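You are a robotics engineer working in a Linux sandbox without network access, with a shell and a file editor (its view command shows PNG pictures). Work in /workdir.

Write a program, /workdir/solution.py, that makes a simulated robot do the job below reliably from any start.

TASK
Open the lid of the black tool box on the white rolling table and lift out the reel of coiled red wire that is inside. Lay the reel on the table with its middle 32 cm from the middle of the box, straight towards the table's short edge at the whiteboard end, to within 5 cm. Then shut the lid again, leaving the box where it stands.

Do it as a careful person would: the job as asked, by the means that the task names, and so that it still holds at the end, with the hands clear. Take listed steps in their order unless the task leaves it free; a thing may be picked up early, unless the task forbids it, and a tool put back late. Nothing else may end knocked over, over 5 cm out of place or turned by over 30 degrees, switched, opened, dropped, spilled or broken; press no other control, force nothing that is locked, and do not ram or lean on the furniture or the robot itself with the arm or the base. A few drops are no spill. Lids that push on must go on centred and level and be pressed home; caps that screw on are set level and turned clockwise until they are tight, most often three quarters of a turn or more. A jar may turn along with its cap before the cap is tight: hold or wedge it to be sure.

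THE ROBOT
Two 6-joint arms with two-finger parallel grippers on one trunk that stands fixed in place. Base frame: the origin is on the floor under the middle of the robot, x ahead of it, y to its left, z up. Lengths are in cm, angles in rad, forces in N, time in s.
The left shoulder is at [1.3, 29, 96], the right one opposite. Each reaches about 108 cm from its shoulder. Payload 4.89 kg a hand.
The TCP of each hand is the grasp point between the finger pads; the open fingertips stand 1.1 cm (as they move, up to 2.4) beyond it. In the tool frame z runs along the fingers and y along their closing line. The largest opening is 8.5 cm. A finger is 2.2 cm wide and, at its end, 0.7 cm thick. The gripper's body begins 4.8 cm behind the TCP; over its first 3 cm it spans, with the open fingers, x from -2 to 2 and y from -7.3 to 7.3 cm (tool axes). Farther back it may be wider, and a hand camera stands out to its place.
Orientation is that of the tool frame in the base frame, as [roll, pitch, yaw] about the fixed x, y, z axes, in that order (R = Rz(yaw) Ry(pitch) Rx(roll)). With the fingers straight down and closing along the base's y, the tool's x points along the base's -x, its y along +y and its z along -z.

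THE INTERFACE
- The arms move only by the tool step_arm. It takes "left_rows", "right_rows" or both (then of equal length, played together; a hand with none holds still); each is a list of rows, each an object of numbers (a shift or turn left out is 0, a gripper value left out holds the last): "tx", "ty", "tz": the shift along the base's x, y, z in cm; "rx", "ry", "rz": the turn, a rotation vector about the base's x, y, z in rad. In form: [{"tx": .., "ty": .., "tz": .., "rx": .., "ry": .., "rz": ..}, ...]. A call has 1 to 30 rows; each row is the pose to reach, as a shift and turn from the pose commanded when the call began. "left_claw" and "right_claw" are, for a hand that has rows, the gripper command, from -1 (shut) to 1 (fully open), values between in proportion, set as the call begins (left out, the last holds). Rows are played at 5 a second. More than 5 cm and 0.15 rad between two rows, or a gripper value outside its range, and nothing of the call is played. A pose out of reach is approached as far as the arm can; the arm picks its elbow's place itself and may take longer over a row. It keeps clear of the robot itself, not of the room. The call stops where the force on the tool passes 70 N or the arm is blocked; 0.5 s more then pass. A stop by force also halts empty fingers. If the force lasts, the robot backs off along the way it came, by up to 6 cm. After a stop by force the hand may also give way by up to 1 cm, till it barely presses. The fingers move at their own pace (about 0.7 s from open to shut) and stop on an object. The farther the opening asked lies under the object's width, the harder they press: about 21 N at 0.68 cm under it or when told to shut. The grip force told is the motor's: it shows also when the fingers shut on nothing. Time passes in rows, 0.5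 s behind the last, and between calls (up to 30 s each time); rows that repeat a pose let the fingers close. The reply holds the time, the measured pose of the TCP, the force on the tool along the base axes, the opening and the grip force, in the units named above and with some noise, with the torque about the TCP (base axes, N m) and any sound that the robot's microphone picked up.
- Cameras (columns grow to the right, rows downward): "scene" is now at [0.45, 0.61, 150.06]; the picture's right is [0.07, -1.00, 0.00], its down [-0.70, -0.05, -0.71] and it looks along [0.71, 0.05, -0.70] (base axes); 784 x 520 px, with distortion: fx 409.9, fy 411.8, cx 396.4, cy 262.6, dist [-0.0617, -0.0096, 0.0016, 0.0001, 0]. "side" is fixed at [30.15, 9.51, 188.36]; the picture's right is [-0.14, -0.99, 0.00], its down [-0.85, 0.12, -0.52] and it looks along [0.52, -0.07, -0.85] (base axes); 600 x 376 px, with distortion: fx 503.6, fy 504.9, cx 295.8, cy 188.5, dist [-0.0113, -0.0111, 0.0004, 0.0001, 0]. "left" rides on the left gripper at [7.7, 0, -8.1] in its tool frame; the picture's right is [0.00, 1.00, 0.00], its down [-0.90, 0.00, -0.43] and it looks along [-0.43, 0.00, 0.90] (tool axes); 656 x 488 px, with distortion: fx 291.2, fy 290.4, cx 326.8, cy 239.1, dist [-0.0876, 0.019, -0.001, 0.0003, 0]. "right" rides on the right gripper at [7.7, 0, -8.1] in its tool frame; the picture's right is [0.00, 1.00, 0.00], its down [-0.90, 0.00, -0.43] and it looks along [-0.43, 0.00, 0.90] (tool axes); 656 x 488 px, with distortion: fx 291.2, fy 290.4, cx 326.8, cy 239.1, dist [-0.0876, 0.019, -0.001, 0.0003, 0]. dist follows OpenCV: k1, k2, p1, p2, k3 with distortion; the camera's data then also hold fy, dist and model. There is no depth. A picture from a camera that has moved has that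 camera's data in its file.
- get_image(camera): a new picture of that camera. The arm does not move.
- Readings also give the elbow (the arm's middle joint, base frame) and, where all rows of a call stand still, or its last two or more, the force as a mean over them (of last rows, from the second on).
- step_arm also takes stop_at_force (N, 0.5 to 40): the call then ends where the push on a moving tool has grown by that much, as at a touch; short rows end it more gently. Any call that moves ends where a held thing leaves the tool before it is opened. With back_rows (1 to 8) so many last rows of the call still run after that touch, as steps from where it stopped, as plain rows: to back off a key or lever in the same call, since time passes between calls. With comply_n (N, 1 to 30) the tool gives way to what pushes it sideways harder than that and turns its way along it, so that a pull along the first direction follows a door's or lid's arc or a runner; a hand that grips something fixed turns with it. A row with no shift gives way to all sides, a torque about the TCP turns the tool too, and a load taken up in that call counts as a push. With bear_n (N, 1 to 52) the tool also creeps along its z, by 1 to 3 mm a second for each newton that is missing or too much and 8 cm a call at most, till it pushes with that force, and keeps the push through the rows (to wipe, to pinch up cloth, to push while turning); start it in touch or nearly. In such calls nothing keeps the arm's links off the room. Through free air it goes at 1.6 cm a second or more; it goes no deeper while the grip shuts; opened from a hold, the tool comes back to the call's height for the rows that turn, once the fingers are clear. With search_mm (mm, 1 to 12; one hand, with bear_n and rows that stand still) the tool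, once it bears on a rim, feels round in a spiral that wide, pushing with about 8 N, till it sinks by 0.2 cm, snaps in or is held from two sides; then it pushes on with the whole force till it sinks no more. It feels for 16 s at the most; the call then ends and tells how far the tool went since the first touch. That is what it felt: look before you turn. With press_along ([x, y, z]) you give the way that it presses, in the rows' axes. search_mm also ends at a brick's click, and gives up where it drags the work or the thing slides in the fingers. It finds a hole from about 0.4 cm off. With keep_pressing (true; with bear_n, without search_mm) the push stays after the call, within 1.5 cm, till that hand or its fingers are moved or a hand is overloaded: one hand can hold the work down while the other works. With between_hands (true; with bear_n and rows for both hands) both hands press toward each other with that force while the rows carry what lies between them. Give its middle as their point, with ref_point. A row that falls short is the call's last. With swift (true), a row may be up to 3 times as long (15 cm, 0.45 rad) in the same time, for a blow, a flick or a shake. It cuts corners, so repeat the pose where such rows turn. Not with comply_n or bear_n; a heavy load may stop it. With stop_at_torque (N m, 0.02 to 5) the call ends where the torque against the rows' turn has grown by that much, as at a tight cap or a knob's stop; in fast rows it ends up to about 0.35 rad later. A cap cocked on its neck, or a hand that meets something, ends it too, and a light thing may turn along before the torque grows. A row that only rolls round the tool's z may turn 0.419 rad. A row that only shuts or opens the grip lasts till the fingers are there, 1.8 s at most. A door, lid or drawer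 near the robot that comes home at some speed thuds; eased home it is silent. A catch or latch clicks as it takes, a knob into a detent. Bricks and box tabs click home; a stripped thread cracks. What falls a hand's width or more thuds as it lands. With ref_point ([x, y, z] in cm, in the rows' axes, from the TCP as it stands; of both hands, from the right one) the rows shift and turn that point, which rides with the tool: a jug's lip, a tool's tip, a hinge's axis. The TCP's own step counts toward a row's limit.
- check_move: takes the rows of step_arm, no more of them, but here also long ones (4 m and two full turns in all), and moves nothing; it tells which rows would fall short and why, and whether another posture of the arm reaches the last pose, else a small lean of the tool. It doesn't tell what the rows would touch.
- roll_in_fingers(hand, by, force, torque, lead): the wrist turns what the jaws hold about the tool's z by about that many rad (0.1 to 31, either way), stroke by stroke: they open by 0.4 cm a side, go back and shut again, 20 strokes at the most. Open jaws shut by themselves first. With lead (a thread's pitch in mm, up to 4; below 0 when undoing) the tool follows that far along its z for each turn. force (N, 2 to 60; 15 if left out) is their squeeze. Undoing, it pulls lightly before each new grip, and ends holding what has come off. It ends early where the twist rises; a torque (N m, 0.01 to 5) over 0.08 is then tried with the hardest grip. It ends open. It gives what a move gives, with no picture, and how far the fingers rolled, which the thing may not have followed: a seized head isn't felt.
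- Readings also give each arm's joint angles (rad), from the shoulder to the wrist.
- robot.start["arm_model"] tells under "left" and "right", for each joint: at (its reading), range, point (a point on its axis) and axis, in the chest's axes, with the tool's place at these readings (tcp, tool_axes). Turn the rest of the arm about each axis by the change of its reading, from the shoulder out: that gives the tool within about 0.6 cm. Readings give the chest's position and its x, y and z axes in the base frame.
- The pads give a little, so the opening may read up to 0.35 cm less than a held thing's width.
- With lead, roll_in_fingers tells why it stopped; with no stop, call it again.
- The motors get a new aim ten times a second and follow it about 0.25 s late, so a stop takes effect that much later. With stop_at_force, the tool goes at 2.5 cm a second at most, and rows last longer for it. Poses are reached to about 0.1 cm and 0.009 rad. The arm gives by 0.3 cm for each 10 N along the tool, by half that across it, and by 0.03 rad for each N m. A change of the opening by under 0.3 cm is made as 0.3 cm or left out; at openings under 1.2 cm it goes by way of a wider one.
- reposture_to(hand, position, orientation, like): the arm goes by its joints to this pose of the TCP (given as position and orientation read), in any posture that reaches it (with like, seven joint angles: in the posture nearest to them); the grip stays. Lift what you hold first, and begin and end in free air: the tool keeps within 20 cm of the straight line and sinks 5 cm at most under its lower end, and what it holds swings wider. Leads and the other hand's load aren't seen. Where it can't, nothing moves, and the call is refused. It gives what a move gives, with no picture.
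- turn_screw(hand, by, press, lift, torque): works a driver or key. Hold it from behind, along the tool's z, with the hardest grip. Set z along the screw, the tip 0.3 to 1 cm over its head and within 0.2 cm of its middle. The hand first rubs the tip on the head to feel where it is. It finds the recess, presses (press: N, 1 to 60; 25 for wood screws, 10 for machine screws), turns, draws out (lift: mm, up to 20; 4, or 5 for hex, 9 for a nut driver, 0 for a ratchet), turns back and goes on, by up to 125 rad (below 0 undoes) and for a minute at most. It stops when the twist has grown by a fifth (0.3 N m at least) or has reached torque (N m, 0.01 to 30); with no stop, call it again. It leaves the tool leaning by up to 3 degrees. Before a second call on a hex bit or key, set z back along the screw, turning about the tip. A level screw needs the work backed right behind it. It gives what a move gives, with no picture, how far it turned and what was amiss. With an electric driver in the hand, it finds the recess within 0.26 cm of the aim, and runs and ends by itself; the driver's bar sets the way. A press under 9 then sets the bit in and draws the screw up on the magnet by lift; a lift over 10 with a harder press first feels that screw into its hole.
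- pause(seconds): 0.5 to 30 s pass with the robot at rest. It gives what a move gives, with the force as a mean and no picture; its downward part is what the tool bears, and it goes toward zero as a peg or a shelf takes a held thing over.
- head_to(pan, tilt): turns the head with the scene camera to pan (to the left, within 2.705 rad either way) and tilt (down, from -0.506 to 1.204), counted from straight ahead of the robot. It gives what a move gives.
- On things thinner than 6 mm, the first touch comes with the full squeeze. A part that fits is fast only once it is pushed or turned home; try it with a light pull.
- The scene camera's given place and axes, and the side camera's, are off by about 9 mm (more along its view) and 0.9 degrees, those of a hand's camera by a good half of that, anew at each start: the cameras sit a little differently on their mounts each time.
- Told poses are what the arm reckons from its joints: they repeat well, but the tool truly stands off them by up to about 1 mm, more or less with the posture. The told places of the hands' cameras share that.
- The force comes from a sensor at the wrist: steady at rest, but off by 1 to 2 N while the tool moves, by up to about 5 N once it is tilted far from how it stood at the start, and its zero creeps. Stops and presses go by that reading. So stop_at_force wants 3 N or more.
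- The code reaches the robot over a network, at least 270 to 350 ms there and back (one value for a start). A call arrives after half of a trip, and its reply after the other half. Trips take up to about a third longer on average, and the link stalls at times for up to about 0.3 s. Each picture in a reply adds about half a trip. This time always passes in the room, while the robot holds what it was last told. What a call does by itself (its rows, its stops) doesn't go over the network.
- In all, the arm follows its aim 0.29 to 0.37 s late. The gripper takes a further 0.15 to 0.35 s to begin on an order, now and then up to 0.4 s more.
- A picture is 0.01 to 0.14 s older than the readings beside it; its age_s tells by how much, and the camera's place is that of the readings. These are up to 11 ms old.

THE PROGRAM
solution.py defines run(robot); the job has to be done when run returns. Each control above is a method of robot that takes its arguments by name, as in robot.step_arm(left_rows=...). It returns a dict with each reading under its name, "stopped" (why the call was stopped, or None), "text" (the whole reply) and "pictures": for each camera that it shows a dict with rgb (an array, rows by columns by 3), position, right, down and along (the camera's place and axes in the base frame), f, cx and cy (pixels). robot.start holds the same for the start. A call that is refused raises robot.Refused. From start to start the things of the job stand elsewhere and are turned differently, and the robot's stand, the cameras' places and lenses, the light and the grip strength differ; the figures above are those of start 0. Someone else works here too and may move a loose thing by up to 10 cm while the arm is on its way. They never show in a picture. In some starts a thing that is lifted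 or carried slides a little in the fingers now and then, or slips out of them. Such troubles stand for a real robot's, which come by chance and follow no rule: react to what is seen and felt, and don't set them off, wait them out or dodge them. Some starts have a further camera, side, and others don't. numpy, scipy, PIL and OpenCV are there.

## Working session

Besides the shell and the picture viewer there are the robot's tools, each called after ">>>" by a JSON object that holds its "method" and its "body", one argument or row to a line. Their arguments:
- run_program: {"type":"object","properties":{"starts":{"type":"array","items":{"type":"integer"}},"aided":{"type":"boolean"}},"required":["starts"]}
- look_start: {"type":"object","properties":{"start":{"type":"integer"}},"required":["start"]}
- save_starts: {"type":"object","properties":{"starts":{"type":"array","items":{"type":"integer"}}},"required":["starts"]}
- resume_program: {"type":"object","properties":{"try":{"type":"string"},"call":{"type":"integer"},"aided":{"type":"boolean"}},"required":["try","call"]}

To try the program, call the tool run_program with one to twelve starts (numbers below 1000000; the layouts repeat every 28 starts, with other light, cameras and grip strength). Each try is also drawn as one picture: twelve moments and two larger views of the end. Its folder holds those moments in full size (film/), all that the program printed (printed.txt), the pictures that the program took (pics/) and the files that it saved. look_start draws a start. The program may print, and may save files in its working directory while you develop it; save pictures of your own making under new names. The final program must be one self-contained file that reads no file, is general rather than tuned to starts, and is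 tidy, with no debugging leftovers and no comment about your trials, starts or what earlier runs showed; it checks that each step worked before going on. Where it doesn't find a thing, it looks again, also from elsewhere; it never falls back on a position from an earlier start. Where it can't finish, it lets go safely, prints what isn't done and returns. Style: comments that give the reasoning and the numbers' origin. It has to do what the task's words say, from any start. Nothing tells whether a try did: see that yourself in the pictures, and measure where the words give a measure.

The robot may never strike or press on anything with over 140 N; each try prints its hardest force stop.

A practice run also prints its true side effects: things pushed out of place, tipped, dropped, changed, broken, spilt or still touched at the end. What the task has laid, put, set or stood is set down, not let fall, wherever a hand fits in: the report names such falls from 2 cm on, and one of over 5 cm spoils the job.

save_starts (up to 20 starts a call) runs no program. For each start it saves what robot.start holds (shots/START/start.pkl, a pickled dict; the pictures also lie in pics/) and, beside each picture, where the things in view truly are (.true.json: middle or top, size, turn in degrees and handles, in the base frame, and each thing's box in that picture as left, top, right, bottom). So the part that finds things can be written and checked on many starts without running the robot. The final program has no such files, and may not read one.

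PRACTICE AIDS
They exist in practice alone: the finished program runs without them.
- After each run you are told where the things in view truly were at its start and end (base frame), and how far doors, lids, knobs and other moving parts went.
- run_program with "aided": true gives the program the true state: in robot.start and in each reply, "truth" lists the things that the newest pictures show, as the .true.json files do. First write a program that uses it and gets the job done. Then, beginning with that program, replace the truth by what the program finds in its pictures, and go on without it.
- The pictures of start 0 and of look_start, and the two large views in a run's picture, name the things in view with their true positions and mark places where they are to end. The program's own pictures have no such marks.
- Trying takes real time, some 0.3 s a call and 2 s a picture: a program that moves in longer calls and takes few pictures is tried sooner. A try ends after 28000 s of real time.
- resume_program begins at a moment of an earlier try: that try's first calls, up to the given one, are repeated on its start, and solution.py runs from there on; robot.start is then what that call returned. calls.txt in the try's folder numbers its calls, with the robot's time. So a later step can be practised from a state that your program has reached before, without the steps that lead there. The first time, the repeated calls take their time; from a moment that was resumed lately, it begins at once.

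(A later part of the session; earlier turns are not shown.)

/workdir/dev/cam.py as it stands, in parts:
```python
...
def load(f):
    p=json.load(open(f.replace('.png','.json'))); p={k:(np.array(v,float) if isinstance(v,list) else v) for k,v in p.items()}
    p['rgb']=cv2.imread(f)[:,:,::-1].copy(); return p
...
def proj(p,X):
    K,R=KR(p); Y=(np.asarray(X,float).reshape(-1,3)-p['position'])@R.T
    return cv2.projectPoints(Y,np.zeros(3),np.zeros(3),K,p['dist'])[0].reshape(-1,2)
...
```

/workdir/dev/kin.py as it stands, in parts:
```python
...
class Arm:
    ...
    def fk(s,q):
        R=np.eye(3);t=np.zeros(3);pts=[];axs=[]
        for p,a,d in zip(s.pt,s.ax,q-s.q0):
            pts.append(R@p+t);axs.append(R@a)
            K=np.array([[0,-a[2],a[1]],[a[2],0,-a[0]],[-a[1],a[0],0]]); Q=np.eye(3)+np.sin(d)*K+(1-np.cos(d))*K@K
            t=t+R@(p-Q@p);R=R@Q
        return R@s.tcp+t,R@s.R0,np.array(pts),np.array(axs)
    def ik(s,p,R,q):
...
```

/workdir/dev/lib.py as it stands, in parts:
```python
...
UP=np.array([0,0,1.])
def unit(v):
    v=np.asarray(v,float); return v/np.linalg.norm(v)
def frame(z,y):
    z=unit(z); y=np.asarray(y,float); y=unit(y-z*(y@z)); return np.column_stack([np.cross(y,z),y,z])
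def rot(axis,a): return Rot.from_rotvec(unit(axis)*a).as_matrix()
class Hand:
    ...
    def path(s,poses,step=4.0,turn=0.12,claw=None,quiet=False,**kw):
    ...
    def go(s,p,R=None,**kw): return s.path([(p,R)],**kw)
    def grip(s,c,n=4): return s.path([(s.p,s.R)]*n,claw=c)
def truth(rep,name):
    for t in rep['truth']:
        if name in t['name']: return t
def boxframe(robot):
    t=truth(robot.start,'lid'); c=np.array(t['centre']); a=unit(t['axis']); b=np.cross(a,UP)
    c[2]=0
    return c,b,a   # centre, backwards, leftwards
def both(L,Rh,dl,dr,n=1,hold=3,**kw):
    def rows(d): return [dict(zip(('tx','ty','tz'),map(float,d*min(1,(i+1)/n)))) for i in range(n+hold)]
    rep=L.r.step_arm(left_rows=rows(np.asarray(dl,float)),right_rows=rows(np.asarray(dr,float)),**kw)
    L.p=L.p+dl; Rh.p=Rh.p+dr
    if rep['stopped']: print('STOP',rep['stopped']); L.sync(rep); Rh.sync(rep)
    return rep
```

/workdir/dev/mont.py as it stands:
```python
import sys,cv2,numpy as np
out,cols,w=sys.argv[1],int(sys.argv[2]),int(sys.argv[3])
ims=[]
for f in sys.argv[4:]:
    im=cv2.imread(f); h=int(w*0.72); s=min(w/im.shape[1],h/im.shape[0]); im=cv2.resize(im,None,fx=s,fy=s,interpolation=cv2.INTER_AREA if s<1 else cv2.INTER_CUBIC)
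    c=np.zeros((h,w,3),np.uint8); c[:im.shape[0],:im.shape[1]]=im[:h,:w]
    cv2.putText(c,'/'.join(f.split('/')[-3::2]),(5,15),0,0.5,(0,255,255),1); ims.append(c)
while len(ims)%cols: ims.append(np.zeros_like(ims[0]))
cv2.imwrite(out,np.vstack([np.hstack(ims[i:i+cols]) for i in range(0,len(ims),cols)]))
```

>>> {"method": "run_program", "body": {
  "starts": [26,19,16,13],
  "aided": true
}}

```text
start 26: the program ran to its end; ended at 44 s after 27 calls; force stops 0; side effects: none; picture: runs/010_start26/film.png
truly, at the start (base frame, cm): tool box lid middle [81.8, 18.0, 90.7], turned to -0.0 degrees (shut 0.0, open 105.0); rolling table top top [95.4, 44.0, 74.0], turned -90.0 degrees
truly, at the end (base frame, cm): tool box lid middle [81.7, 18.0, 90.7], turned to -0.0 degrees (shut 0.0, open 105.0); rolling table top top [95.4, 44.0, 74.0], turned -90.0 degrees; tool box middle [81.8, 18.0, 80.1], turned -90.0 degrees; aluminium profile middle [66.1, 49.4, 77.0], turned -107.0 degrees; aluminium profile middle [66.1, 49.5, 75.0], turned -107.0 degrees; corner bracket middle [89.7, 49.6, 75.6], turned -65.0 degrees; rolling table middle [95.4, 44.0, 39.5], turned -90.0 degrees
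truly, parts that move: tool box lid turns from 0 (shut) to 105 (open) degrees: -0 at the start, -0 to 0.1 on the way, -0 at the end
82 87.5 2 [  2.9  -0.1 -11. ] None 0.1 [10.8  0.  86.4] []
81 87.5 3.5 [  2.6   0.  -11.6] None 0.1 [10.7  0.  86.4] []
80 88 4.9 [  1.5  -1.  -13.5] None 0.1 [10.7  0.1 86.3] []
80 89 4.9 [  2.5  -0.3 -12.4] None 0.1 [10.7  0.1 86.2] []
80 89 9.5 [ 0.2  0.4 -2. ] None -0.0 [11.3  0.  86.4] []

start 19: the program ran to its end; ended at 42 s after 27 calls; force stops 0; side effects: none; picture: runs/010_start19/film.png
truly, at the start (base frame, cm): tool box lid middle [84.9, 15.8, 90.7], turned to -0.0 degrees (shut 0.0, open 105.0); rolling table top top [98.5, 41.8, 74.0], turned -90.0 degrees
truly, at the end (base frame, cm): tool box lid middle [84.0, 15.9, 90.7], turned to -0.0 degrees (shut 0.0, open 105.0); rolling table top top [98.5, 41.8, 74.0], turned -90.0 degrees; tool box middle [84.1, 15.9, 80.1], turned -90.0 degrees; aluminium profile middle [69.2, 47.2, 77.0], turned -107.0 degrees; aluminium profile middle [69.2, 47.3, 75.0], turned -107.0 degrees; corner bracket middle [92.8, 47.4, 75.6], turned -65.0 degrees; rolling table middle [98.5, 41.8, 39.5], turned -90.0 degrees
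truly, parts that move: tool box lid turns from 0 (shut) to 105 (open) degrees: -0 at the start, -0 to 0.1 on the way, -0 at the end
82 87.5 2 [  2.5  -0.2 -11.1] None 0.1 [10.8  0.  86.4] []
81 87.5 3.5 [  2.6   0.3 -10.3] None 0.1 [10.8  0.  86.4] []
80 88 4.9 [  1.3   0.2 -13.7] None 0.1 [10.7  0.  86.4] []
80 89 4.9 [  1.1   0.8 -15.4] None 0.1 [10.6  0.1 86.2] []
80 89 9.5 [  0.8  -0.2 -15.4] None 0.1 [10.6  0.  86.2] []

start 16: the program ran to its end; ended at 43 s after 27 calls; force stops 0; side effects: none; picture: runs/010_start16/film.png
truly, at the start (base frame, cm): tool box lid middle [84.4, 13.0, 90.7], turned to -0.0 degrees (shut 0.0, open 105.0); rolling table top top [98.0, 39.0, 74.0], turned -90.0 degrees
truly, at the end (base frame, cm): tool box lid middle [84.1, 13.0, 90.7], turned to -0.0 degrees (shut 0.0, open 105.0); rolling table top top [98.0, 39.0, 74.0], turned -90.0 degrees; tool box middle [84.2, 13.0, 80.1], turned -90.0 degrees; aluminium profile middle [68.7, 44.4, 77.0], turned -107.0 degrees; aluminium profile middle [68.7, 44.5, 75.0], turned -107.0 degrees; corner bracket middle [92.3, 44.6, 75.6], turned -65.0 degrees; rolling table middle [98.0, 39.0, 39.5], turned -90.0 degrees
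truly, parts that move: tool box lid turns from 0 (shut) to 105 (open) degrees: -0 at the start, -0 to 0.1 on the way, -0 at the end
82 87.5 2 [  3.7   0.3 -10.5] None 0.1 [10.8  0.  86.4] []
81 87.5 3.5 [  1.8  -0.1 -11. ] None 0.1 [10.9  0.  86.4] []
80 88 4.9 [  2.2   0.9 -13.8] None 0.1 [10.7  0.  86.3] []
80 89 4.9 [  1.2   0.1 -12.8] None 0.1 [10.6  0.1 86.2] []
80 89 9.5 [-1.  -0.4 -3.3] None -0.0 [11.  -0.1 86.4] []

start 13: the program ran to its end; ended at 43 s after 27 calls; force stops 0; side effects: tool box lid is still touched; picture: runs/010_start13/film.png
truly, at the start (base frame, cm): tool box lid middle [85.4, 13.0, 90.7], turned to -0.0 degrees (shut 0.0, open 105.0); rolling table top top [99.0, 39.0, 74.0], turned -90.0 degrees
truly, at the end (base frame, cm): tool box lid middle [84.9, 13.0, 90.7], turned to -0.0 degrees (shut 0.0, open 105.0); rolling table top top [99.0, 39.0, 74.0], turned -90.0 degrees; tool box middle [85.0, 13.0, 80.1], turned -90.0 degrees; aluminium profile middle [69.7, 44.4, 77.0], turned -107.0 degrees; aluminium profile middle [69.7, 44.5, 75.0], turned -107.0 degrees; corner bracket middle [93.3, 44.6, 75.6], turned -65.0 degrees; rolling table middle [99.0, 39.0, 39.5], turned -90.0 degrees
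truly, parts that move: tool box lid turns from 0 (shut) to 105 (open) degrees: -0 at the start, -0 to 0.1 on the way, -0 at the end
82 87.5 2 [  2.6  -0.3 -10.5] None 0.1 [10.8  0.  86.4] []
81 87.5 3.5 [  2.2   0.2 -10.4] None 0.1 [10.8  0.  86.4] []
80 88 4.9 [  1.4   0.1 -12.2] None 0.1 [10.7  0.1 86.3] []
80 89 4.9 [  1.4   0.2 -12.1] None 0.1 [10.6  0.  86.2] []
80 89 9.5 [-1.   0.5 -1.2] None -0.0 [10.8  0.  86.4] []
```

```bash
cd /workdir; cat > dev/e7.py <<'EOF'
def run(robot):
    L=Hand(robot,'left'); Rh=Hand(robot,'right')
    Rh.go(Rh.p+[0,-25,0],quiet=True)
    r=robot.head_to(pan=0,tilt=0.5); p=robot.get_image(camera='scene')['pictures']['scene']
    al,dn,ri=p['along'],p['down'],p['right']
    pos=p['position']+al*50+dn*12
    for y,claw in ((ri,-1),(al,-1)):
        R=frame(dn,-y if y is ri else y)
        r=L.go(pos,R,claw=claw); r=L.grip(claw,4); print(r['left_orientation'],r['left_joint angles'])
        robot.get_image(camera='scene')
EOF
cat dev/lib.py dev/e7.py > solution.py
```

```text
(no output)
```

>>> {"method": "run_program", "body": {
  "starts": [20],
  "aided": true
}}

```text
start 20: the program ran to its end; ended at 17 s after 9 calls; force stops 0; side effects: none; picture: runs/011_start20/film.png
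truly, at the start (base frame, cm): tool box lid middle [82.2, 18.0, 90.7], turned to -0.0 degrees (shut 0.0, open 105.0); rolling table top top [95.8, 44.0, 74.0], turned -90.0 degrees
truly, at the end (base frame, cm): tool box lid middle [82.2, 18.0, 90.7], turned to -0.0 degrees (shut 0.0, open 105.0); rolling table top top [95.8, 44.0, 74.0], turned -90.0 degrees
truly, parts that move: tool box lid turns from 0 (shut) to 105 (open) degrees: -0 at the start, -0 to -0 on the way, -0 at the end
left t 7.8 pos [39.75, -0.12, 118.34] err [-0.04 -0.05  0.01] F [0.4, -1.0, 0.1] T [0.08, 0.05, -0.08] w 0.0 15.7 stop None []
left t 9.6 pos [39.77, -0.08, 118.35] err [-0.02 -0.01  0.02] F [-0.1, -1.5, 0.4] T [0.14, -0.03, -0.11] w 0.0 15.2 stop None []
[-3.142, -0.497, 3.138] [0.531, 0.307, 0.0, 1.075, 0.942, 1.328, 0.473]
left t 14.1 pos [39.78, -0.07, 118.36] err [-0.01 -0.    0.03] F [-0.8, -1.2, 0.1] T [0.12, -0.11, -0.11] w 0.0 15.5 stop None []
left t 15.9 pos [39.78, -0.08, 118.37] err [-0.01 -0.01  0.04] F [-0.5, -1.4, 0.1] T [0.15, -0.08, -0.11] w 0.0 15.5 stop None []
[-2.642, -0.002, 1.572] [0.531, 0.307, 0.0, 1.073, 0.942, 1.328, -1.093]
```

```bash
cd /workdir; ls runs/011*/pics/*scene.png; python3 -c "
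import sys,glob; sys.path.insert(0,'dev')
from cam import *
from scipy.spatial.transform import Rotation as Rot
fs=sorted(glob.glob('runs/011*/pics/*scene.png'))[-2:]
out=[]
for f,o,ax in zip(fs,([-3.142,-0.497,3.138],[-2.642,-0.002,1.572]),(1,0)):
    p=load(f); R=Rot.from_euler('xyz',o).as_matrix(); T=np.array([39.78,-0.08,118.36])
    s=2.2; x0,y0=260,90
    im=cv2.resize((255*np.clip(p['rgb'][y0:400,x0:540,::-1]*2./255,0,1)**.7).astype(np.uint8),None,fx=s,fy=s,interpolation=cv2.INTER_CUBIC)
    for z in range(-28,5,2):
        for w in range(-12,13,2):
            X=np.zeros(3);X[ax]=w;X[2]=z; u=(proj(p,T+R@X)[0]-[x0,y0]+.5)*s
            cv2.circle(im,(int(u[0]),int(u[1])),2 if (z%10==0 or w==0) else 1,(0,0,255) if (z%10==0 or w==0) else (0,255,255),-1)
    out.append(im)
cv2.imwrite('dev/v.png',np.hstack(out))
"
```

```text
runs/011_start20/pics/000_scene.png
runs/011_start20/pics/003_scene.png
runs/011_start20/pics/007_scene.png
runs/011_start20/pics/011_scene.png
```

View /workdir/dev/v.png

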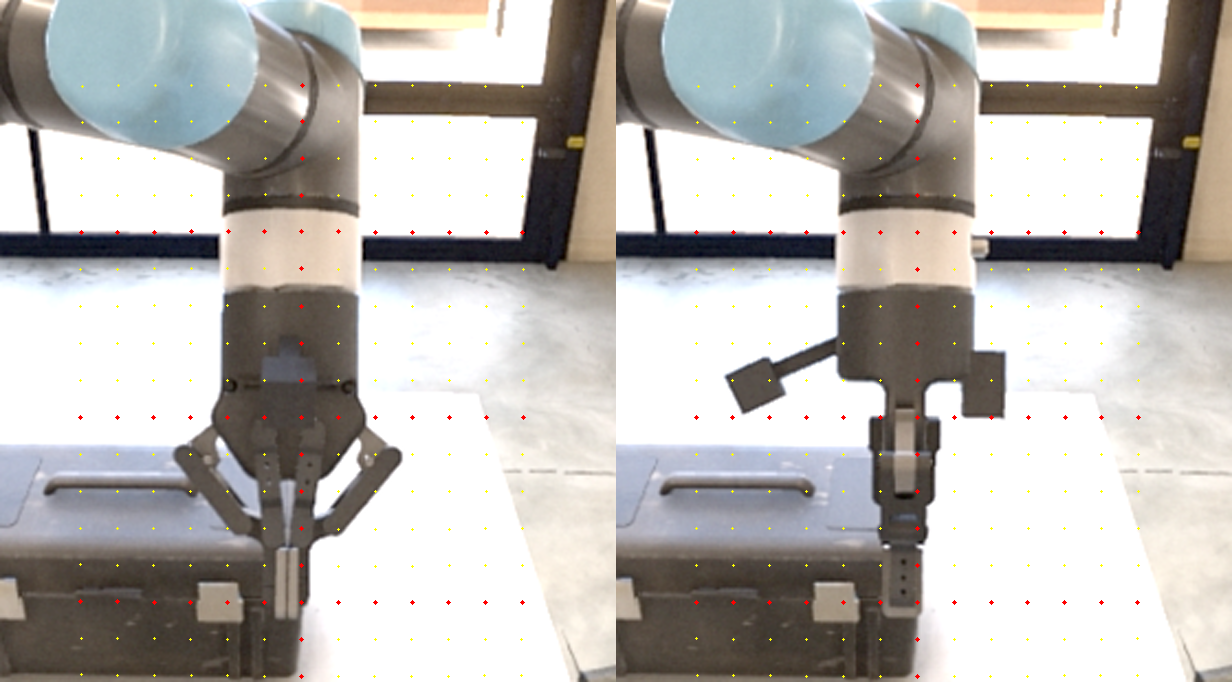

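```bash
cd /workdir; cat > dev/search.py <<'EOF'
import sys; sys.path.insert(0,'dev')
from kin import *; from lib import *
import json,itertools,time
G=np.array([(0,0,-0.4,1.1),(0,1.5,-2.6,1.3),(0,-1.5,-2.6,1.3),(0,3.3,-4.4,1.5),(0,-3.3,-4.4,1.5),(0,5.2,-6.3,1.3),(0,-5.2,-6.3,1.3),(0,0,-6,2.2),(0,2.3,-8.5,2),(0,-2.3,-8.5,2),(8.1,0,-10.2,2),(5.3,0,-11.5,1),(-4.2,0,-10.3,1.9)]+[(0,0,z,3.9) for z in (-12.5,-15,-18,-21,-24,-26.5)])
def spheres(A,q):
    P,R,pts,axs=A.fk(q); S=[np.c_[P+G[:,:3]@R.T,G[:,3]]]
    w2=P-R[:,2]*24.2
    for p0,p1,r,ts in ((w2,pts[4],4.2,(0.4,0.8,1.15)),(pts[4],pts[3],4.8,(0.3,0.6,0.9,1.1)),(pts[3],pts[2],4.5,(0.1,0.2,0.3,0.45,0.6))):
        S.append(np.array([np.r_[p0+(p1-p0)*t,r] for t in ts]))
    return np.vstack(S)
def sdbox(X,lo,hi):
    d=np.maximum(lo-X,X-hi); return np.linalg.norm(np.maximum(d,0),axis=1)+np.minimum(d.max(1),0)
def ori(b,down,roll,yaw):
    h=rot(UP,np.radians(yaw))@b; z=h*np.cos(np.radians(down))-UP*np.sin(np.radians(down))
    return rot(z,np.radians(roll))@frame(z,np.cross(UP,h))
if __name__=='__main__':
  for i in (0,3,2,10,15,20,1):
    st=pickle.load(open(f'shots/{i}/start.pkl','rb')); t=json.load(open(f'shots/{i}/pics/000_scene.true.json'))['things'][0]
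    c=np.array(t['centre']);c[2]=0;a=unit(t['axis']);b=np.cross(a,UP);B=np.array([b,a,UP])
    AL,AR=Arm(st,'left'),Arm(st,'right')
    def clear(S):
        X=(S[:,:3]-c)@B.T
        return min((sdbox(X[1:],np.array([-10.1,-19,74]),np.array([10.3,19,92]))-S[1:,3]).min(),(sdbox(X[1:],np.array([-22.4,-47,66]),np.array([50,99,74]))-S[1:,3]).min())
    lips=[]
    for yaw in (0,-10,-20):
        R=ori(b,0,90,yaw); q,e=AL.ik(c-b*10.3+UP*87-R[:,2]*2.36,R,np.array([0.2,1.1,1.6,4.3,1.6,-1.6])); lips.append((yaw,q,spheres(AL,q)))
    res=[]
    for yaw,down in itertools.product((30,40,50,60,70),(20,30,40,50)):
        R=ori(b,down,0,yaw); p=c-b*10.5+UP*76.3-R[:,2]*2.36
        q,e=AR.ik(p,R,np.array([0.5,1.3,1.0,3.3,1.5,0]))
        if e or q[2]<0.2: continue
        for roll in range(-150,151,15):
            qq=q.copy(); qq[5]+=np.radians(roll)
            S=spheres(AR,qq); cl=clear(S)
            for ly,ql,SL in lips:
                hh=(np.linalg.norm(S[:,None,:3]-SL[None,:,:3],axis=2)-S[:,None,3]-SL[None,:,3]).min()
                res.append((round(min(cl,hh/2),1),round(cl,1),round(hh,1),ly,yaw,down,roll,round(q[2],2)))
    res.sort(reverse=True)
    print(i)
    for ly in (0,-10,-20): print('   ',[tuple(map(float,r[1:])) for r in res if r[3]==ly][:3])
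EOF
python3 dev/search.py
```

```text
0
    [(0.5, 0.5, 0.0, 50.0, 30.0, -60.0, 1.06), (0.3, 0.8, 0.0, 60.0, 30.0, 60.0, 1.15), (0.3, 0.7, 0.0, 60.0, 30.0, 90.0, 1.15)]
    [(0.8, 1.3, -10.0, 40.0, 30.0, -90.0, 0.94), (1.0, 1.3, -10.0, 50.0, 30.0, 75.0, 1.06), (0.5, 1.9, -10.0, 50.0, 30.0, -60.0, 1.06)]
    [(1.0, 2.1, -20.0, 50.0, 30.0, 75.0, 1.06), (1.4, 1.7, -20.0, 50.0, 30.0, 60.0, 1.06), (1.4, 1.5, -20.0, 50.0, 30.0, 45.0, 1.06)]
3
    [(0.5, 0.5, 0.0, 50.0, 30.0, -60.0, 1.27), (0.4, 0.7, 0.0, 60.0, 30.0, 90.0, 1.35), (0.3, 0.8, 0.0, 60.0, 30.0, 60.0, 1.35)]
    [(0.9, 1.3, -10.0, 50.0, 30.0, 75.0, 1.27), (0.5, 1.9, -10.0, 50.0, 30.0, -60.0, 1.27), (0.9, 0.8, -10.0, 50.0, 30.0, 60.0, 1.27)]
    [(0.9, 2.1, -20.0, 50.0, 30.0, 75.0, 1.27), (0.9, 1.7, -20.0, 50.0, 30.0, 60.0, 1.27), (0.8, 1.7, -20.0, 50.0, 30.0, 90.0, 1.27)]
2
    [(0.5, 0.5, 0.0, 50.0, 30.0, -60.0, 1.37), (0.4, 0.7, 0.0, 60.0, 30.0, 90.0, 1.34), (0.3, 0.8, 0.0, 60.0, 30.0, 60.0, 1.34)]
    [(0.8, 1.3, -10.0, 40.0, 30.0, -90.0, 1.38), (1.0, 1.3, -10.0, 50.0, 30.0, 75.0, 1.37), (0.5, 1.9, -10.0, 50.0, 30.0, -60.0, 1.37)]
    [(1.2, 1.9, -20.0, 40.0, 30.0, -60.0, 1.38), (1.0, 2.3, -20.0, 40.0, 30.0, -45.0, 1.38), (1.0, 2.1, -20.0, 50.0, 30.0, 75.0, 1.37)]
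10
    [(0.5, 0.5, 0.0, 50.0, 30.0, -60.0, 1.85), (0.4, 0.7, 0.0, 60.0, 30.0, 90.0, 1.81), (0.3, 0.8, 0.0, 60.0, 30.0, 60.0, 1.81)]
    [(1.2, 1.6, -10.0, 50.0, 20.0, -150.0, 1.8), (0.8, 1.3, -10.0, 40.0, 30.0, -90.0, 1.88), (1.0, 1.3, -10.0, 50.0, 30.0, 75.0, 1.85)]
    [(1.2, 2.9, -20.0, 50.0, 20.0, -150.0, 1.8), (1.2, 1.9, -20.0, 40.0, 30.0, -60.0, 1.88), (1.0, 2.3, -20.0, 40.0, 30.0, -45.0, 1.88)]
15
    [(0.5, 0.5, 0.0, 50.0, 30.0, -60.0, 0.63), (0.4, 0.7, 0.0, 60.0, 30.0, 90.0, 0.59), (0.3, 0.8, 0.0, 60.0, 30.0, 60.0, 0.59)]
    [(0.8, 1.3, -10.0, 40.0, 30.0, -90.0, 0.61), (1.0, 1.3, -10.0, 50.0, 30.0, 75.0, 0.63), (0.5, 1.9, -10.0, 50.0, 30.0, -60.0, 0.63)]
    [(1.2, 1.9, -20.0, 40.0, 30.0, -60.0, 0.61), (1.0, 2.3, -20.0, 40.0, 30.0, -45.0, 0.61), (1.0, 2.1, -20.0, 50.0, 30.0, 75.0, 0.63)]
20
    [(0.4, 0.7, 0.0, 60.0, 30.0, 90.0, 1.42), (0.3, 0.8, 0.0, 60.0, 30.0, 60.0, 1.42), (1.0, 0.5, 0.0, 50.0, 30.0, 75.0, 1.44)]
    [(0.8, 1.3, -10.0, 40.0, 30.0, -90.0, 1.44), (1.0, 1.3, -10.0, 50.0, 30.0, 75.0, 1.44), (0.5, 1.9, -10.0, 50.0, 30.0, -60.0, 1.44)]
    [(1.0, 2.2, -20.0, 40.0, 30.0, -45.0, 1.44), (1.0, 2.1, -20.0, 50.0, 30.0, 75.0, 1.44), (1.0, 2.0, -20.0, 40.0, 30.0, -75.0, 1.44)]
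1
    [(0.5, 0.5, 0.0, 50.0, 30.0, -60.0, 0.92), (0.3, 0.8, 0.0, 60.0, 30.0, 60.0, 0.9), (0.3, 0.7, 0.0, 60.0, 30.0, 90.0, 0.9)]
    [(0.8, 1.3, -10.0, 40.0, 30.0, -90.0, 0.9), (1.0, 1.3, -10.0, 50.0, 30.0, 75.0, 0.92), (0.5, 1.9, -10.0, 50.0, 30.0, -60.0, 0.92)]
    [(1.2, 1.9, -20.0, 40.0, 30.0, -60.0, 0.9), (1.0, 2.3, -20.0, 40.0, 30.0, -45.0, 0.9), (1.0, 2.1, -20.0, 50.0, 30.0, 75.0, 0.92)]
```

```bash
cd /workdir; cat > dev/e8.py <<'EOF'
def run(robot):
    c,b,a=boxframe(robot)
    L=Hand(robot,'left'); Rh=Hand(robot,'right')
    B=np.array([b,a,UP])
    def P(u,v,z): return c+b*u+a*v+UP*z
    def ori(down,roll=0,yaw=0): 
        h=rot(UP,np.radians(yaw))@b
        z=h*np.cos(np.radians(down))-UP*np.sin(np.radians(down))
        return rot(z,np.radians(roll))@frame(z,np.cross(UP,h))
    RL=ori(0,90,-20); RR=ori(30,-60,45)
    def corners(R): return np.array([R@[x,y,2.36] for x in (-1.1,1.1) for y in (-.7,.7)])
    def lead(R): k=corners(R); return k[np.argmax(k@b)]
    ld=lead(RL); ld[2]=0
    pl=P(-10.2,0.5,87)-ld
    L.go(pl-RL[:,2]*10+UP*10,RL,claw=-0.5,quiet=True)
    L.path([(pl-b*2,RL),(pl,RL)],quiet=True)
    ld=lead(RR); print('lead',B@ld,(corners(RR)-ld)[:,2].min())
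    pr=P(-9.7,0,76.8)-ld
    Rh.go(pr-RR[:,2]*12+UP*6-a*4,RR,claw=-1); Rh.go(pr-b*1.0-a*4); r=Rh.go(pr-b*1.0,step=1)
    r0=both(L,Rh,np.zeros(3),np.zeros(3))
    def rd(r): return B@(np.array(r['left_force'])-r0['left_force']),B@(np.array(r['right_force'])-r0['right_force'])
    r=L.path([(L.p,L.R)]*6,claw=-1); 
    for i in range(20):
        r=both(L,Rh,np.zeros(3),b*0.15,hold=2); fl,fr=rd(r)
        if fr[0]<-3: break
    print('touch',B@(Rh.p+ld-c),fl,fr)
    robot.get_image(camera='scene')
    for i in range(22):
        dl=UP*0.06-b*0.06; dr=b*0.06-UP*0.03
        r=both(L,Rh,dl,dr,hold=2); fl,fr=rd(r)
        print(i,fl,fr,B@(np.array(r['left_position'])-pl),B@(np.array(r['right_position'])-pr),r['left_grip_width'],[l for l in r['text'].split('\n') if 'sound' in l or ':' not in l])
        if i>3 and fl[2]>-4: break
EOF
cat dev/lib.py dev/e8.py > solution.py
```

```text
(no output)
```

>>> {"method": "run_program", "body": {
  "starts": [26,13],
  "aided": true
}}

```text
start 26: the program ran to its end; ended at 53 s after 28 calls; force stops 0; side effects: tool box is still touched; tool box lid is still touched; picture: runs/012_start26/film.png
truly, at the start (base frame, cm): tool box lid middle [81.8, 18.0, 90.7], turned to -0.0 degrees (shut 0.0, open 105.0); rolling table top top [95.4, 44.0, 74.0], turned -90.0 degrees
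truly, at the end (base frame, cm): tool box lid middle [82.3, 18.0, 91.1], turned to 2.2 degrees (shut 0.0, open 105.0); rolling table top top [95.4, 44.0, 74.0], turned -90.0 degrees; tool box middle [82.2, 18.0, 80.1], turned -90.0 degrees; aluminium profile middle [66.1, 49.4, 77.0], turned -107.0 degrees; aluminium profile middle [66.1, 49.5, 75.0], turned -107.0 degrees; corner bracket middle [89.7, 49.6, 75.6], turned -65.0 degrees; rolling table middle [95.4, 44.0, 39.5], turned -90.0 degrees
truly, parts that move: tool box lid turns from 0 (shut) to 105 (open) degrees: -0 at the start, -0 to 2.2 on the way, 2.2 at the end
lead [ 2.39  0.54 -1.13] -1.0499999999999996
right t 11.4 pos [62.33, 6.06, 89.97] err [-0.04 -0.05  0.04] F [-1.9, 1.0, 0.0] T [-0.08, -0.12, -0.24] w 0.0 17.8 stop None []
right t 13.2 pos [68.72, 13.43, 77.95] err [ 0.01 -0.03  0.02] F [-2.2, 0.9, 0.0] T [-0.1, -0.14, -0.24] w 0.0 18.4 stop None []
right t 15.0 pos [68.72, 17.48, 77.94] err [0.01 0.02 0.01] F [-2.3, 0.4, -0.1] T [-0.05, -0.15, -0.21] w 0.0 17.6 stop None []
left t 19.9 pos [68.95, 18.28, 87.03] err [-0.06  0.01  0.03] F [-7.9, -2.3, 1.4] T [-0.07, 0.0, 0.64] w 0.8 22.9 stop None []
touch [-9.35  0.   76.8 ] [2.5 1.2 0.3] [-4.6  0.7 -0.2]
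0 [6.1 0.5 0.2] [-6.2  0.4  1.6] [ 0.01 -0.    0.04] [0.2  0.02 0.04] 0.8 []
1 [6.2 0.6 0.2] [-8.8  0.2  1.8] [ 0.01 -0.    0.04] [0.2  0.02 0.05] 0.8 []
2 [ 9.  -0.1 -5.3] [-8.7  0.4  2. ] [ 0.01 -0.    0.05] [0.2  0.02 0.05] 0.8 []
3 [ 9.5  0.1 -5.3] [-10.9   0.4   2.2] [0.02 0.01 0.05] [0.23 0.03 0.04] 0.8 []
4 [11.9 -0.6 -7.6] [-11.9   0.1   4. ] [0.03 0.01 0.06] [0.23 0.03 0.03] 0.8 []
5 [15.1 -1.  -8.1] [-14.4   0.1   4.4] [0.03 0.02 0.07] [0.24 0.04 0.03] 0.8 []
6 [ 15.5   1.4 -10.5] [-16.7  -0.1   4.8] [0.05 0.02 0.08] [0.27 0.04 0.03] 0.8 []
7 [ 18.2   0.8 -10.9] [-17.6  -0.5   6.5] [0.05 0.02 0.09] [0.27 0.04 0.03] 0.8 []
8 [ 19.4   0.3 -13.2] [-17.7  -0.4   6.8] [0.01 0.02 0.11] [0.27 0.04 0.03] 0.8 []
9 [ 18.9   1.4 -13.9] [-18.9  -1.6   6.7] [-0.09  0.07  0.12] [0.35 0.08 0.02] 0.8 []
10 [18.1  0.8  1.2] [-17.8   0.7   5.9] [-0.18  0.09  0.83] [0.4  0.1  0.02] 0.8 []

start 13: the program ran to its end; ended at 49 s after 26 calls; force stops 0; side effects: tool box is still touched; tool box lid is still touched; picture: runs/012_start13/film.png
truly, at the start (base frame, cm): tool box lid middle [85.4, 13.0, 90.7], turned to -0.0 degrees (shut 0.0, open 105.0); rolling table top top [99.0, 39.0, 74.0], turned -90.0 degrees
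truly, at the end (base frame, cm): tool box lid middle [85.6, 13.0, 91.2], turned to 2.3 degrees (shut 0.0, open 105.0); rolling table top top [99.0, 39.0, 74.0], turned -90.0 degrees; tool box middle [85.7, 13.0, 80.3], turned -90.0 degrees; aluminium profile middle [69.7, 44.4, 77.0], turned -107.0 degrees; aluminium profile middle [69.7, 44.5, 75.0], turned -107.0 degrees; corner bracket middle [93.3, 44.6, 75.6], turned -65.0 degrees; rolling table middle [99.0, 39.0, 39.5], turned -90.0 degrees
truly, parts that move: tool box lid turns from 0 (shut) to 105 (open) degrees: -0 at the start, -0 to 2.3 on the way, 2.3 at the end
lead [ 2.39  0.54 -1.13] -1.0499999999999996
right t 11.2 pos [65.94, 1.1, 89.97] err [-0.03 -0.01  0.04] F [0.5, 0.8, 3.0] T [-0.33, 0.29, 0.07] w 0.0 26.0 stop None []
right t 13.0 pos [72.28, 8.42, 77.95] err [-0.03 -0.04  0.02] F [0.3, 1.2, 3.5] T [-0.41, 0.32, 0.01] w 0.0 26.6 stop None []
right t 14.8 pos [72.26, 12.48, 77.95] err [-0.05  0.02  0.02] F [0.5, 0.8, 3.0] T [-0.33, 0.29, 0.07] w 0.0 27.0 stop None []
left t 19.4 pos [72.6, 13.29, 86.94] err [-0.01  0.02 -0.06] F [-1.8, 1.3, -1.5] T [-0.17, -0.14, -0.22] w 0.81 32.6 stop None []
touch [-9.35  0.   76.8 ] [ 6.   0.2 -0.7] [-4.4  0.6 -0.3]
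0 [ 9.  -0.4 -2.5] [-6.9  0.   0.2] [ 0.07  0.02 -0.04] [ 0.21 -0.01  0.02] 0.81 []
1 [ 9.3 -0.4 -3. ] [-10.   0.   2.] [ 0.07  0.02 -0.04] [ 0.21 -0.01  0.01] 0.81 []
2 [11.6 -0.8 -6. ] [-10.2  -0.3   2. ] [ 0.07  0.02 -0.02] [ 0.21 -0.01  0.01] 0.81 []
3 [12.6 -0.7 -5.6] [-12.3   0.1   2.4] [ 0.09  0.03 -0.02] [ 0.23 -0.01  0.01] 0.81 []
4 [15.   1.5 -8.1] [-13.5  -0.5   4.3] [0.08 0.03 0.02] [ 0.23 -0.01  0.01] 0.81 []
5 [17.7  1.1 -8.7] [-16.1  -1.    4.5] [0.08 0.03 0.02] [ 0.23 -0.01  0.01] 0.81 []
6 [ 17.2   1.  -10.9] [-16.4  -1.2   4.6] [0.08 0.03 0.04] [ 0.23 -0.01  0.01] 0.81 []
7 [ 20.8   1.6 -10.9] [-19.2  -1.5   6.6] [0.1  0.05 0.04] [0.26 0.   0.02] 0.81 []
8 [19.3  0.8 -1.7] [-21.1  -2.    5.9] [-0.04  0.05  0.8 ] [0.22 0.   0.02] 0.81 []
```

```bash
cd /workdir; cat > dev/e9.py <<'EOF'
def run(robot):
    c,b,a=boxframe(robot)
    L=Hand(robot,'left'); Rh=Hand(robot,'right')
    B=np.array([b,a,UP])
    def P(u,v,z): return c+b*u+a*v+UP*z
    def ori(down,roll=0,yaw=0): 
        h=rot(UP,np.radians(yaw))@b
        z=h*np.cos(np.radians(down))-UP*np.sin(np.radians(down))
        return rot(z,np.radians(roll))@frame(z,np.cross(UP,h))
    RL=ori(0,90,-20); RR=ori(30,-60,45)
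    def corners(R): return np.array([R@[x,y,2.36] for x in (-1.1,1.1) for y in (-.7,.7)])
    def lead(R): k=corners(R); return k[np.argmax(k@b)]
    ldl=lead(RL); ldl[2]=0
    pl=P(-10.3,0.5,87)-ldl
    L.go(pl-RL[:,2]*10+UP*10,RL,claw=-0.5,quiet=True)
    L.path([(pl-b*2,RL),(pl,RL)],quiet=True)
    ld=lead(RR)
    pr=P(-9.7,0,76.8)-ld
    Rh.path([(pr-RR[:,2]*12+UP*6-a*4,RR),(pr-b*1.0-a*4,RR),(pr-b*1.0,RR)],claw=-1,quiet=True)
    r0=both(L,Rh,np.zeros(3),np.zeros(3))
    def rd(r): return B@(np.array(r['left_force'])-r0['left_force']),B@(np.array(r['right_force'])-r0['right_force'])
    r=L.path([(L.p,L.R)]*6,claw=-1,quiet=True); 
    r=both(L,Rh,-b*0.1,b*1.3,n=4); print(rd(r))
    for i in range(22):
        r=both(L,Rh,UP*0.12-b*0.05,b*0.05-UP*0.03,hold=2); fl,fr=rd(r)
        print(i,fl,fr)
        if i>1 and fl[2]>-3: break
    both(L,Rh,b*0.3,-b*0.8,n=2)
    Rh.path([(pr-b*1.0-a*4,RR),(pr-RR[:,2]*12+UP*6-a*8,RR),(pr-RR[:,2]*12+UP*20-a*15,RR)],quiet=True)
    t=truth(robot.get_image(camera='scene'),'lid'); print(t)
    piv=np.array(t['pivot'])
    def pose(th,pitch):
        de=np.radians(th-pitch); d=np.array([np.cos(de),0,np.sin(de)]); n=np.array([-np.sin(de),0,np.cos(de)])
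        top=np.array([-21.65,0.5,1.0]); w=max(0.8,(top-[-20.9+0.4*min(1,de/0.4),0,0])@n)
        q=top+d*min(0.62/max(np.cos(de),0.01),1.5)-n*w/2
        Q=rot(a,np.radians(pitch))
        return piv+rot(a,np.radians(th))@(B.T@q)-Q@ldl,Q@RL
    for th in [5,10,15,20,25,30,40,50,60,70,80,90,100,104]:
        r=L.path([pose(th,min(th,15))]*4,step=1.5,quiet=True)
        t=truth(robot.get_image(camera='scene'),'lid'); f=rd(r)[0]; fl=B@rot(a,-np.radians(th))@B.T@f
        print(th,t['now'],'F lid',fl,'w',r['left_grip_width'],B@(np.array(t['pivot'])-piv),r['stopped'])
    L.grip(0,5); L.go(L.p-b*10)
    print(truth(robot.get_image(camera='scene'),'lid'))
    R=ori(65,0,-10); L.go(P(-6,-5,104),R,claw=1); r=robot.get_image(camera='left'); print(r['truth'])
    R=ori(80,0,-10); L.go(P(-2,-8,94),R); r=robot.get_image(camera='left')
EOF
cat dev/lib.py dev/e9.py > solution.py
```

```text
(no output)
```

>>> {"method": "run_program", "body": {
  "starts": [18],
  "aided": true
}}

```text
start 18: the program ran to its end; ended at 80 s after 51 calls; force stops 0; side effects: none; picture: runs/013_start18/film.png
truly, at the start (base frame, cm): tool box lid middle [81.6, 18.0, 90.7], turned to -0.0 degrees (shut 0.0, open 105.0); rolling table top top [95.2, 44.0, 74.0], turned -90.0 degrees
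truly, at the end (base frame, cm): tool box lid middle [100.3, 17.7, 95.7], turned to 105.0 degrees (shut 0.0, open 105.0); wire reel middle [82.8, 9.9, 75.8], turned -90.0 degrees; tool box middle [82.9, 17.9, 80.1], turned -91.0 degrees
truly, parts that move: tool box lid turns from 0 (shut) to 105 (open) degrees: -0 at the start, -0 to 105 on the way, 105 at the end
3] [-9.4  0.6  2.5]
3 [ 9.3 -0.9 -7.1] [-12.3  -0.3   3.1]
4 [12.5 -0.7 -7.1] [-12.8  -0.4   3.2]
5 [12.5 -0.4 -4.6] [-14.7  -1.3   3.7]
6 [15.4  0.5 -2.1] [-15.7  -1.7   5.2]
{'name': 'tool box lid', 'centre': [81.7, 18.0, 91.1], 'handles': [[71.0, 18.0, 87.8]], 'moves': 'turns', 'axis': [0.0, 1.0, 0.0], 'pivot': [92.3, 18.0, 86.4], 'now': 2.0, 'shut_open': [0.0, 105.0]}
5 4.5 F lid [-2.51 -1.7  -2.33] w 0.81 [0. 0. 0.] None
10 9.5 F lid [-0.52 -1.1  -2.83] w 0.81 [0. 0. 0.] None
15 14.4 F lid [ 0.96 -3.8  -3.57] w 0.81 [0. 0. 0.] None
20 19.2 F lid [-0.25 -2.6  -3.71] w 0.81 [0.1 0.  0. ] None
25 24.3 F lid [-2.04 -0.1  -4.15] w 0.84 [ 0.2 -0.1  0. ] None
30 29.1 F lid [-0.32 -0.5  -4.45] w 0.87 [ 0.3 -0.1  0. ] None
40 39.0 F lid [-1.87 -1.2  -2.75] w 0.87 [ 0.6 -0.2  0. ] None
50 49.0 F lid [ 0.51 -0.9  -1.73] w 0.0 [ 1.2 -0.2  0. ] stopped in row 4 (left hand): the held thing left the tool; the commanded pose is now the measured one
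60 59.7 F lid [-8.28 -3.2  -0.53] w 0.0 [ 1.2 -0.2  0. ] None
70 105.0 F lid [ 0.82 -0.8  -0.09] w 0.0 [ 1.2 -0.2  0. ] None
80 105.0 F lid [ 0.86 -0.8   0.26] w 0.0 [ 1.2 -0.2  0. ] None
90 105.0 F lid [ 0.3 -0.9  0.2] w 0.0 [ 1.2 -0.2  0. ] None
100 105.0 F lid [ 0.83 -0.8   0.45] w 0.0 [ 1.2 -0.2  0. ] None
104 105.0 F lid [ 0.19 -1.8  -2.01] w 0.0 [ 1.5 -0.2  0. ] None
left t 71.7 pos [97.31, 18.24, 106.81] err [ 0.01 -0.03 -0.07] F [0.4, 1.2, 4.9] T [0.18, 0.69, -0.17] w 4.29 0.0 stop None []
left t 73.2 pos [87.27, 18.3, 106.77] err [-0.03  0.03 -0.11] F [1.2, 1.2, 5.0] T [0.2, 0.72, -0.22] w 4.29 0.0 stop None []
{'name': 'tool box lid', 'centre': [100.3, 17.7, 95.7], 'handles': [[99.5, 17.7, 106.9]], 'moves': 'turns', 'axis': [0.01, 1.0, 0.0], 'pivot': [93.5, 17.8, 86.4], 'now': 105.0, 'shut_open': [0.0, 105.0]}
left t 77.5 pos [75.64, 13.0, 104.05] err [0.04 0.   0.05] F [0.0, 0.0, 1.8] T [0.0, 0.13, -0.01] w 8.52 0.0 stop None []
[{'name': 'tool box lid', 'centre': [100.3, 17.7, 95.7], 'handles': [[99.5, 17.7, 106.9]], 'moves': 'turns', 'axis': [0.01, 1.0, 0.0], 'pivot': [93.5, 17.8, 86.4], 'now': 105.0, 'shut_open': [0.0, 105.0]}, {'name': 'wire reel', 'centre': [82.8, 9.9, 75.8], 'size': [5.6, 5.5, 2.8], 'yaw': -90.0, 'tilt': 0, 'foot_top_z': [74.4, 77.2]}, {'name': 'tool box', 'centre': [82.9, 17.9, 80.1], 'size': [40.0, 20.8, 12.3], 'yaw': -91.0, 'tilt': 0, 'foot_top_z': [74.0, 86.3]}]
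left t 79.5 pos [79.6, 9.98, 93.98] err [ 0.   -0.02 -0.02] F [-0.4, 0.1, 0.8] T [-0.03, -0.01, 0.0] w 8.52 0.0 stop None []
```

```bash
cd /workdir; ls runs/013*/pics/ | grep png | tr '\n' ' '; S=($(ls runs/013*/pics/*scene.png)); python3 dev/mont.py dev/v.png 2 680 ${S[8]} ${S[-1]} $(ls runs/013*/pics/*left.png | tail -2); cat runs/013*/calls.txt | sed -n '14,34p' | tr '\n' ';'
```

```text
000_left.png 000_right.png 000_scene.png 000_side.png 021_scene.png 023_scene.png 025_scene.png 027_scene.png 029_scene.png 031_scene.png 033_scene.png 035_scene.png 037_scene.png 039_scene.png 041_scene.png 043_scene.png 045_scene.png 047_scene.png 049_scene.png 052_scene.png 054_left.png 057_left.png 14 31.6 s step_arm;15 34.7 s step_arm;16 35.0 s get_image;17 36.9 s step_arm;18 37.2 s get_image;19 39.2 s step_arm;20 39.5 s get_image;21 41.5 s step_arm;22 41.8 s get_image;23 43.9 s step_arm;24 44.2 s get_image;25 46.2 s step_arm;26 46.5 s get_image;27 48.6 s step_arm;28 48.9 s get_image;29 51.1 s step_arm;30 51.6 s get_image;31 53.6 s step_arm;32 53.9 s get_image;33 56.2 s step_arm;34 56.5 s get_image;
```

View /workdir/dev/v.png

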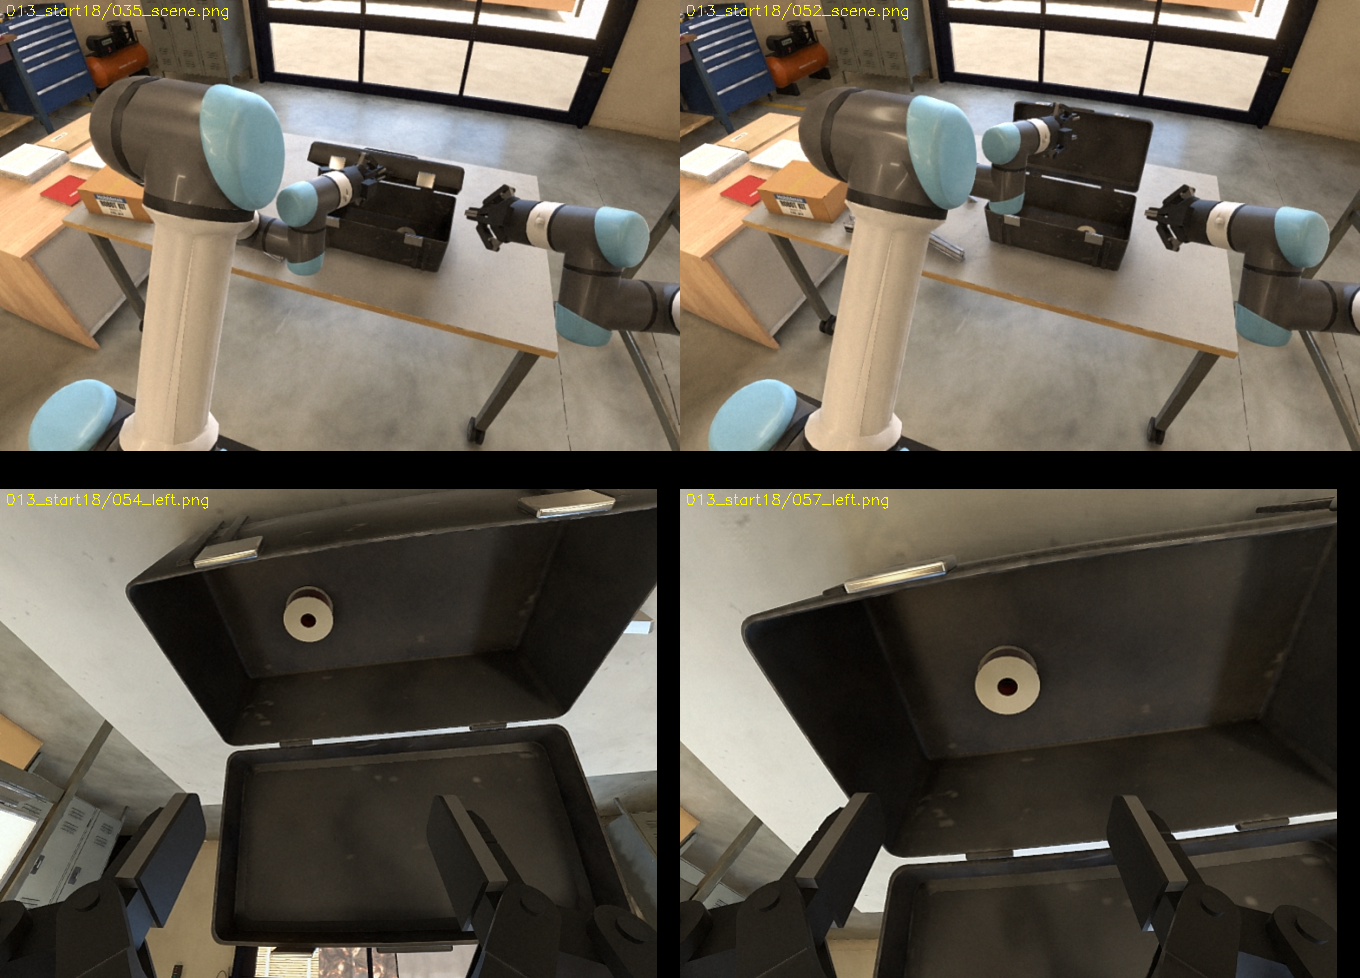

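```bash
cd /workdir; cat > dev/e10.py <<'EOF'
def run(robot):
    L=Hand(robot,'left')
    t=truth(robot.get_image(camera='scene'),'lid'); piv=np.array(t['pivot']); a=unit(t['axis']); b=np.cross(a,UP)
    B=np.array([b,a,UP]); M=rot(a,np.radians(105))@B.T   # lid axes as columns
    def W(*x): return piv+M@np.array(x,float)
    R=rot(M[:,2],np.pi/2)@frame(M[:,2],a)
    def F(r): return M.T@np.array(r['left_force'])
    def touch(start,d,n,label,step=0.15):
        L.go(W(*start)-R[:,2]*2.36,R,quiet=True); f0=F(L.path([(L.p,R)]*3,quiet=True))
        for i in range(n):
            r=L.path([(L.p+M@np.array(d)*step,R)]*3,quiet=True); f=F(r)-f0
            if -f@d>2: break
        print(label,'tip',M.T@(L.p+R[:,2]*2.36-piv),'F',f,'i',i)
        L.go(W(*start)-R[:,2]*2.36,R,quiet=True)
    L.go(L.p+UP*10,quiet=True,claw=-1)
    L.go(W(-18,7,-8),R,quiet=True)
    touch((-18.5,7,-0.5),(0,0,1),8,'into cavity',0.5)
    if (M.T@(L.p-piv))[2]>-9:
        touch((-18.9,7,1.0),(-1,0,0),12,'inner wall')
    L.go(W(-18,7,-8),R,quiet=True)
    for v,dep in ((7,1.2),(0,1.6),(0,3)):
        L.go(W(-20.8,v,-6),R,claw=-0.2,quiet=True); L.go(W(-20.8,v,dep-2.36),R,quiet=True); r0=L.path([(L.p,R)]*3,quiet=True)
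        r=L.grip(-1,6); print(v,dep,F(r)-F(r0),M.T@(np.array(r['left_position'])-L.p)); L.path([(L.p,R)]*5,claw=-0.2,quiet=True); L.go(W(-20.8,v,-6),quiet=True)
    print(truth(robot.get_image(camera='scene'),'lid'))
    robot.get_image(camera='left')
EOF
cat dev/lib.py dev/e10.py > solution.py
```

```text
(no output)
```

>>> {"method": "resume_program", "body": {
  "try": "runs/013_start18",
  "call": 50,
  "aided": true
}}

```text
start 18: the program ran to its end; ended at 150 s after 42 calls; force stops 0; side effects: none; picture: runs/014_start18/film.png
truly, at the start (base frame, cm): tool box lid middle [81.6, 18.0, 90.7], turned to -0.0 degrees (shut 0.0, open 105.0); rolling table top top [95.2, 44.0, 74.0], turned -90.0 degrees
truly, at the end (base frame, cm): tool box lid middle [100.3, 17.7, 95.7], turned to 105.0 degrees (shut 0.0, open 105.0); wire reel middle [82.8, 9.9, 75.8], turned -90.0 degrees; tool box middle [82.9, 17.9, 80.1], turned -91.0 degrees
truly, parts that move: tool box lid turns from 0 (shut) to 105 (open) degrees: -0 at the start, -0 to 105 on the way, 105 at the end
into cavity tip [-18.5   7.    3.5] F [ 0.62 -0.5   0.38] i 7
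inner wall tip [-19.5   7.    1. ] F [3.34 0.29 0.27] i 3
left t 121.5 pos [97.78, 24.84, 106.78] err [-0.05  0.08 -0.01] F [0.1, 1.7, 4.4] T [-0.03, 0.93, -0.26] w 0.48 32.5 stop None []
7 1.2 [-0.1   0.    0.39] [ 0.02  0.08 -0.05]
left t 133.5 pos [98.16, 17.82, 106.94] err [0.01 0.07 0.25] F [2.1, 1.2, 8.5] T [-0.04, 0.71, -0.24] w 1.17 33.6 stop None []
0 1.6 [-4.31 -0.38  1.02] [-0.25  0.07 -0.06]
left t 144.8 pos [99.42, 17.81, 106.53] err [-0.08  0.07  0.2 ] F [1.5, 1.2, 8.5] T [-0.03, 1.05, -0.2] w 1.23 33.6 stop None []
0 3 [-4.45 -0.58  0.78] [-0.18  0.07 -0.13]
{'name': 'tool box lid', 'centre': [100.3, 17.7, 95.7], 'handles': [[99.5, 17.7, 106.9]], 'moves': 'turns', 'axis': [0.01, 1.0, 0.0], 'pivot': [93.5, 17.8, 86.4], 'now': 105.0, 'shut_open': [0.0, 105.0]}
```

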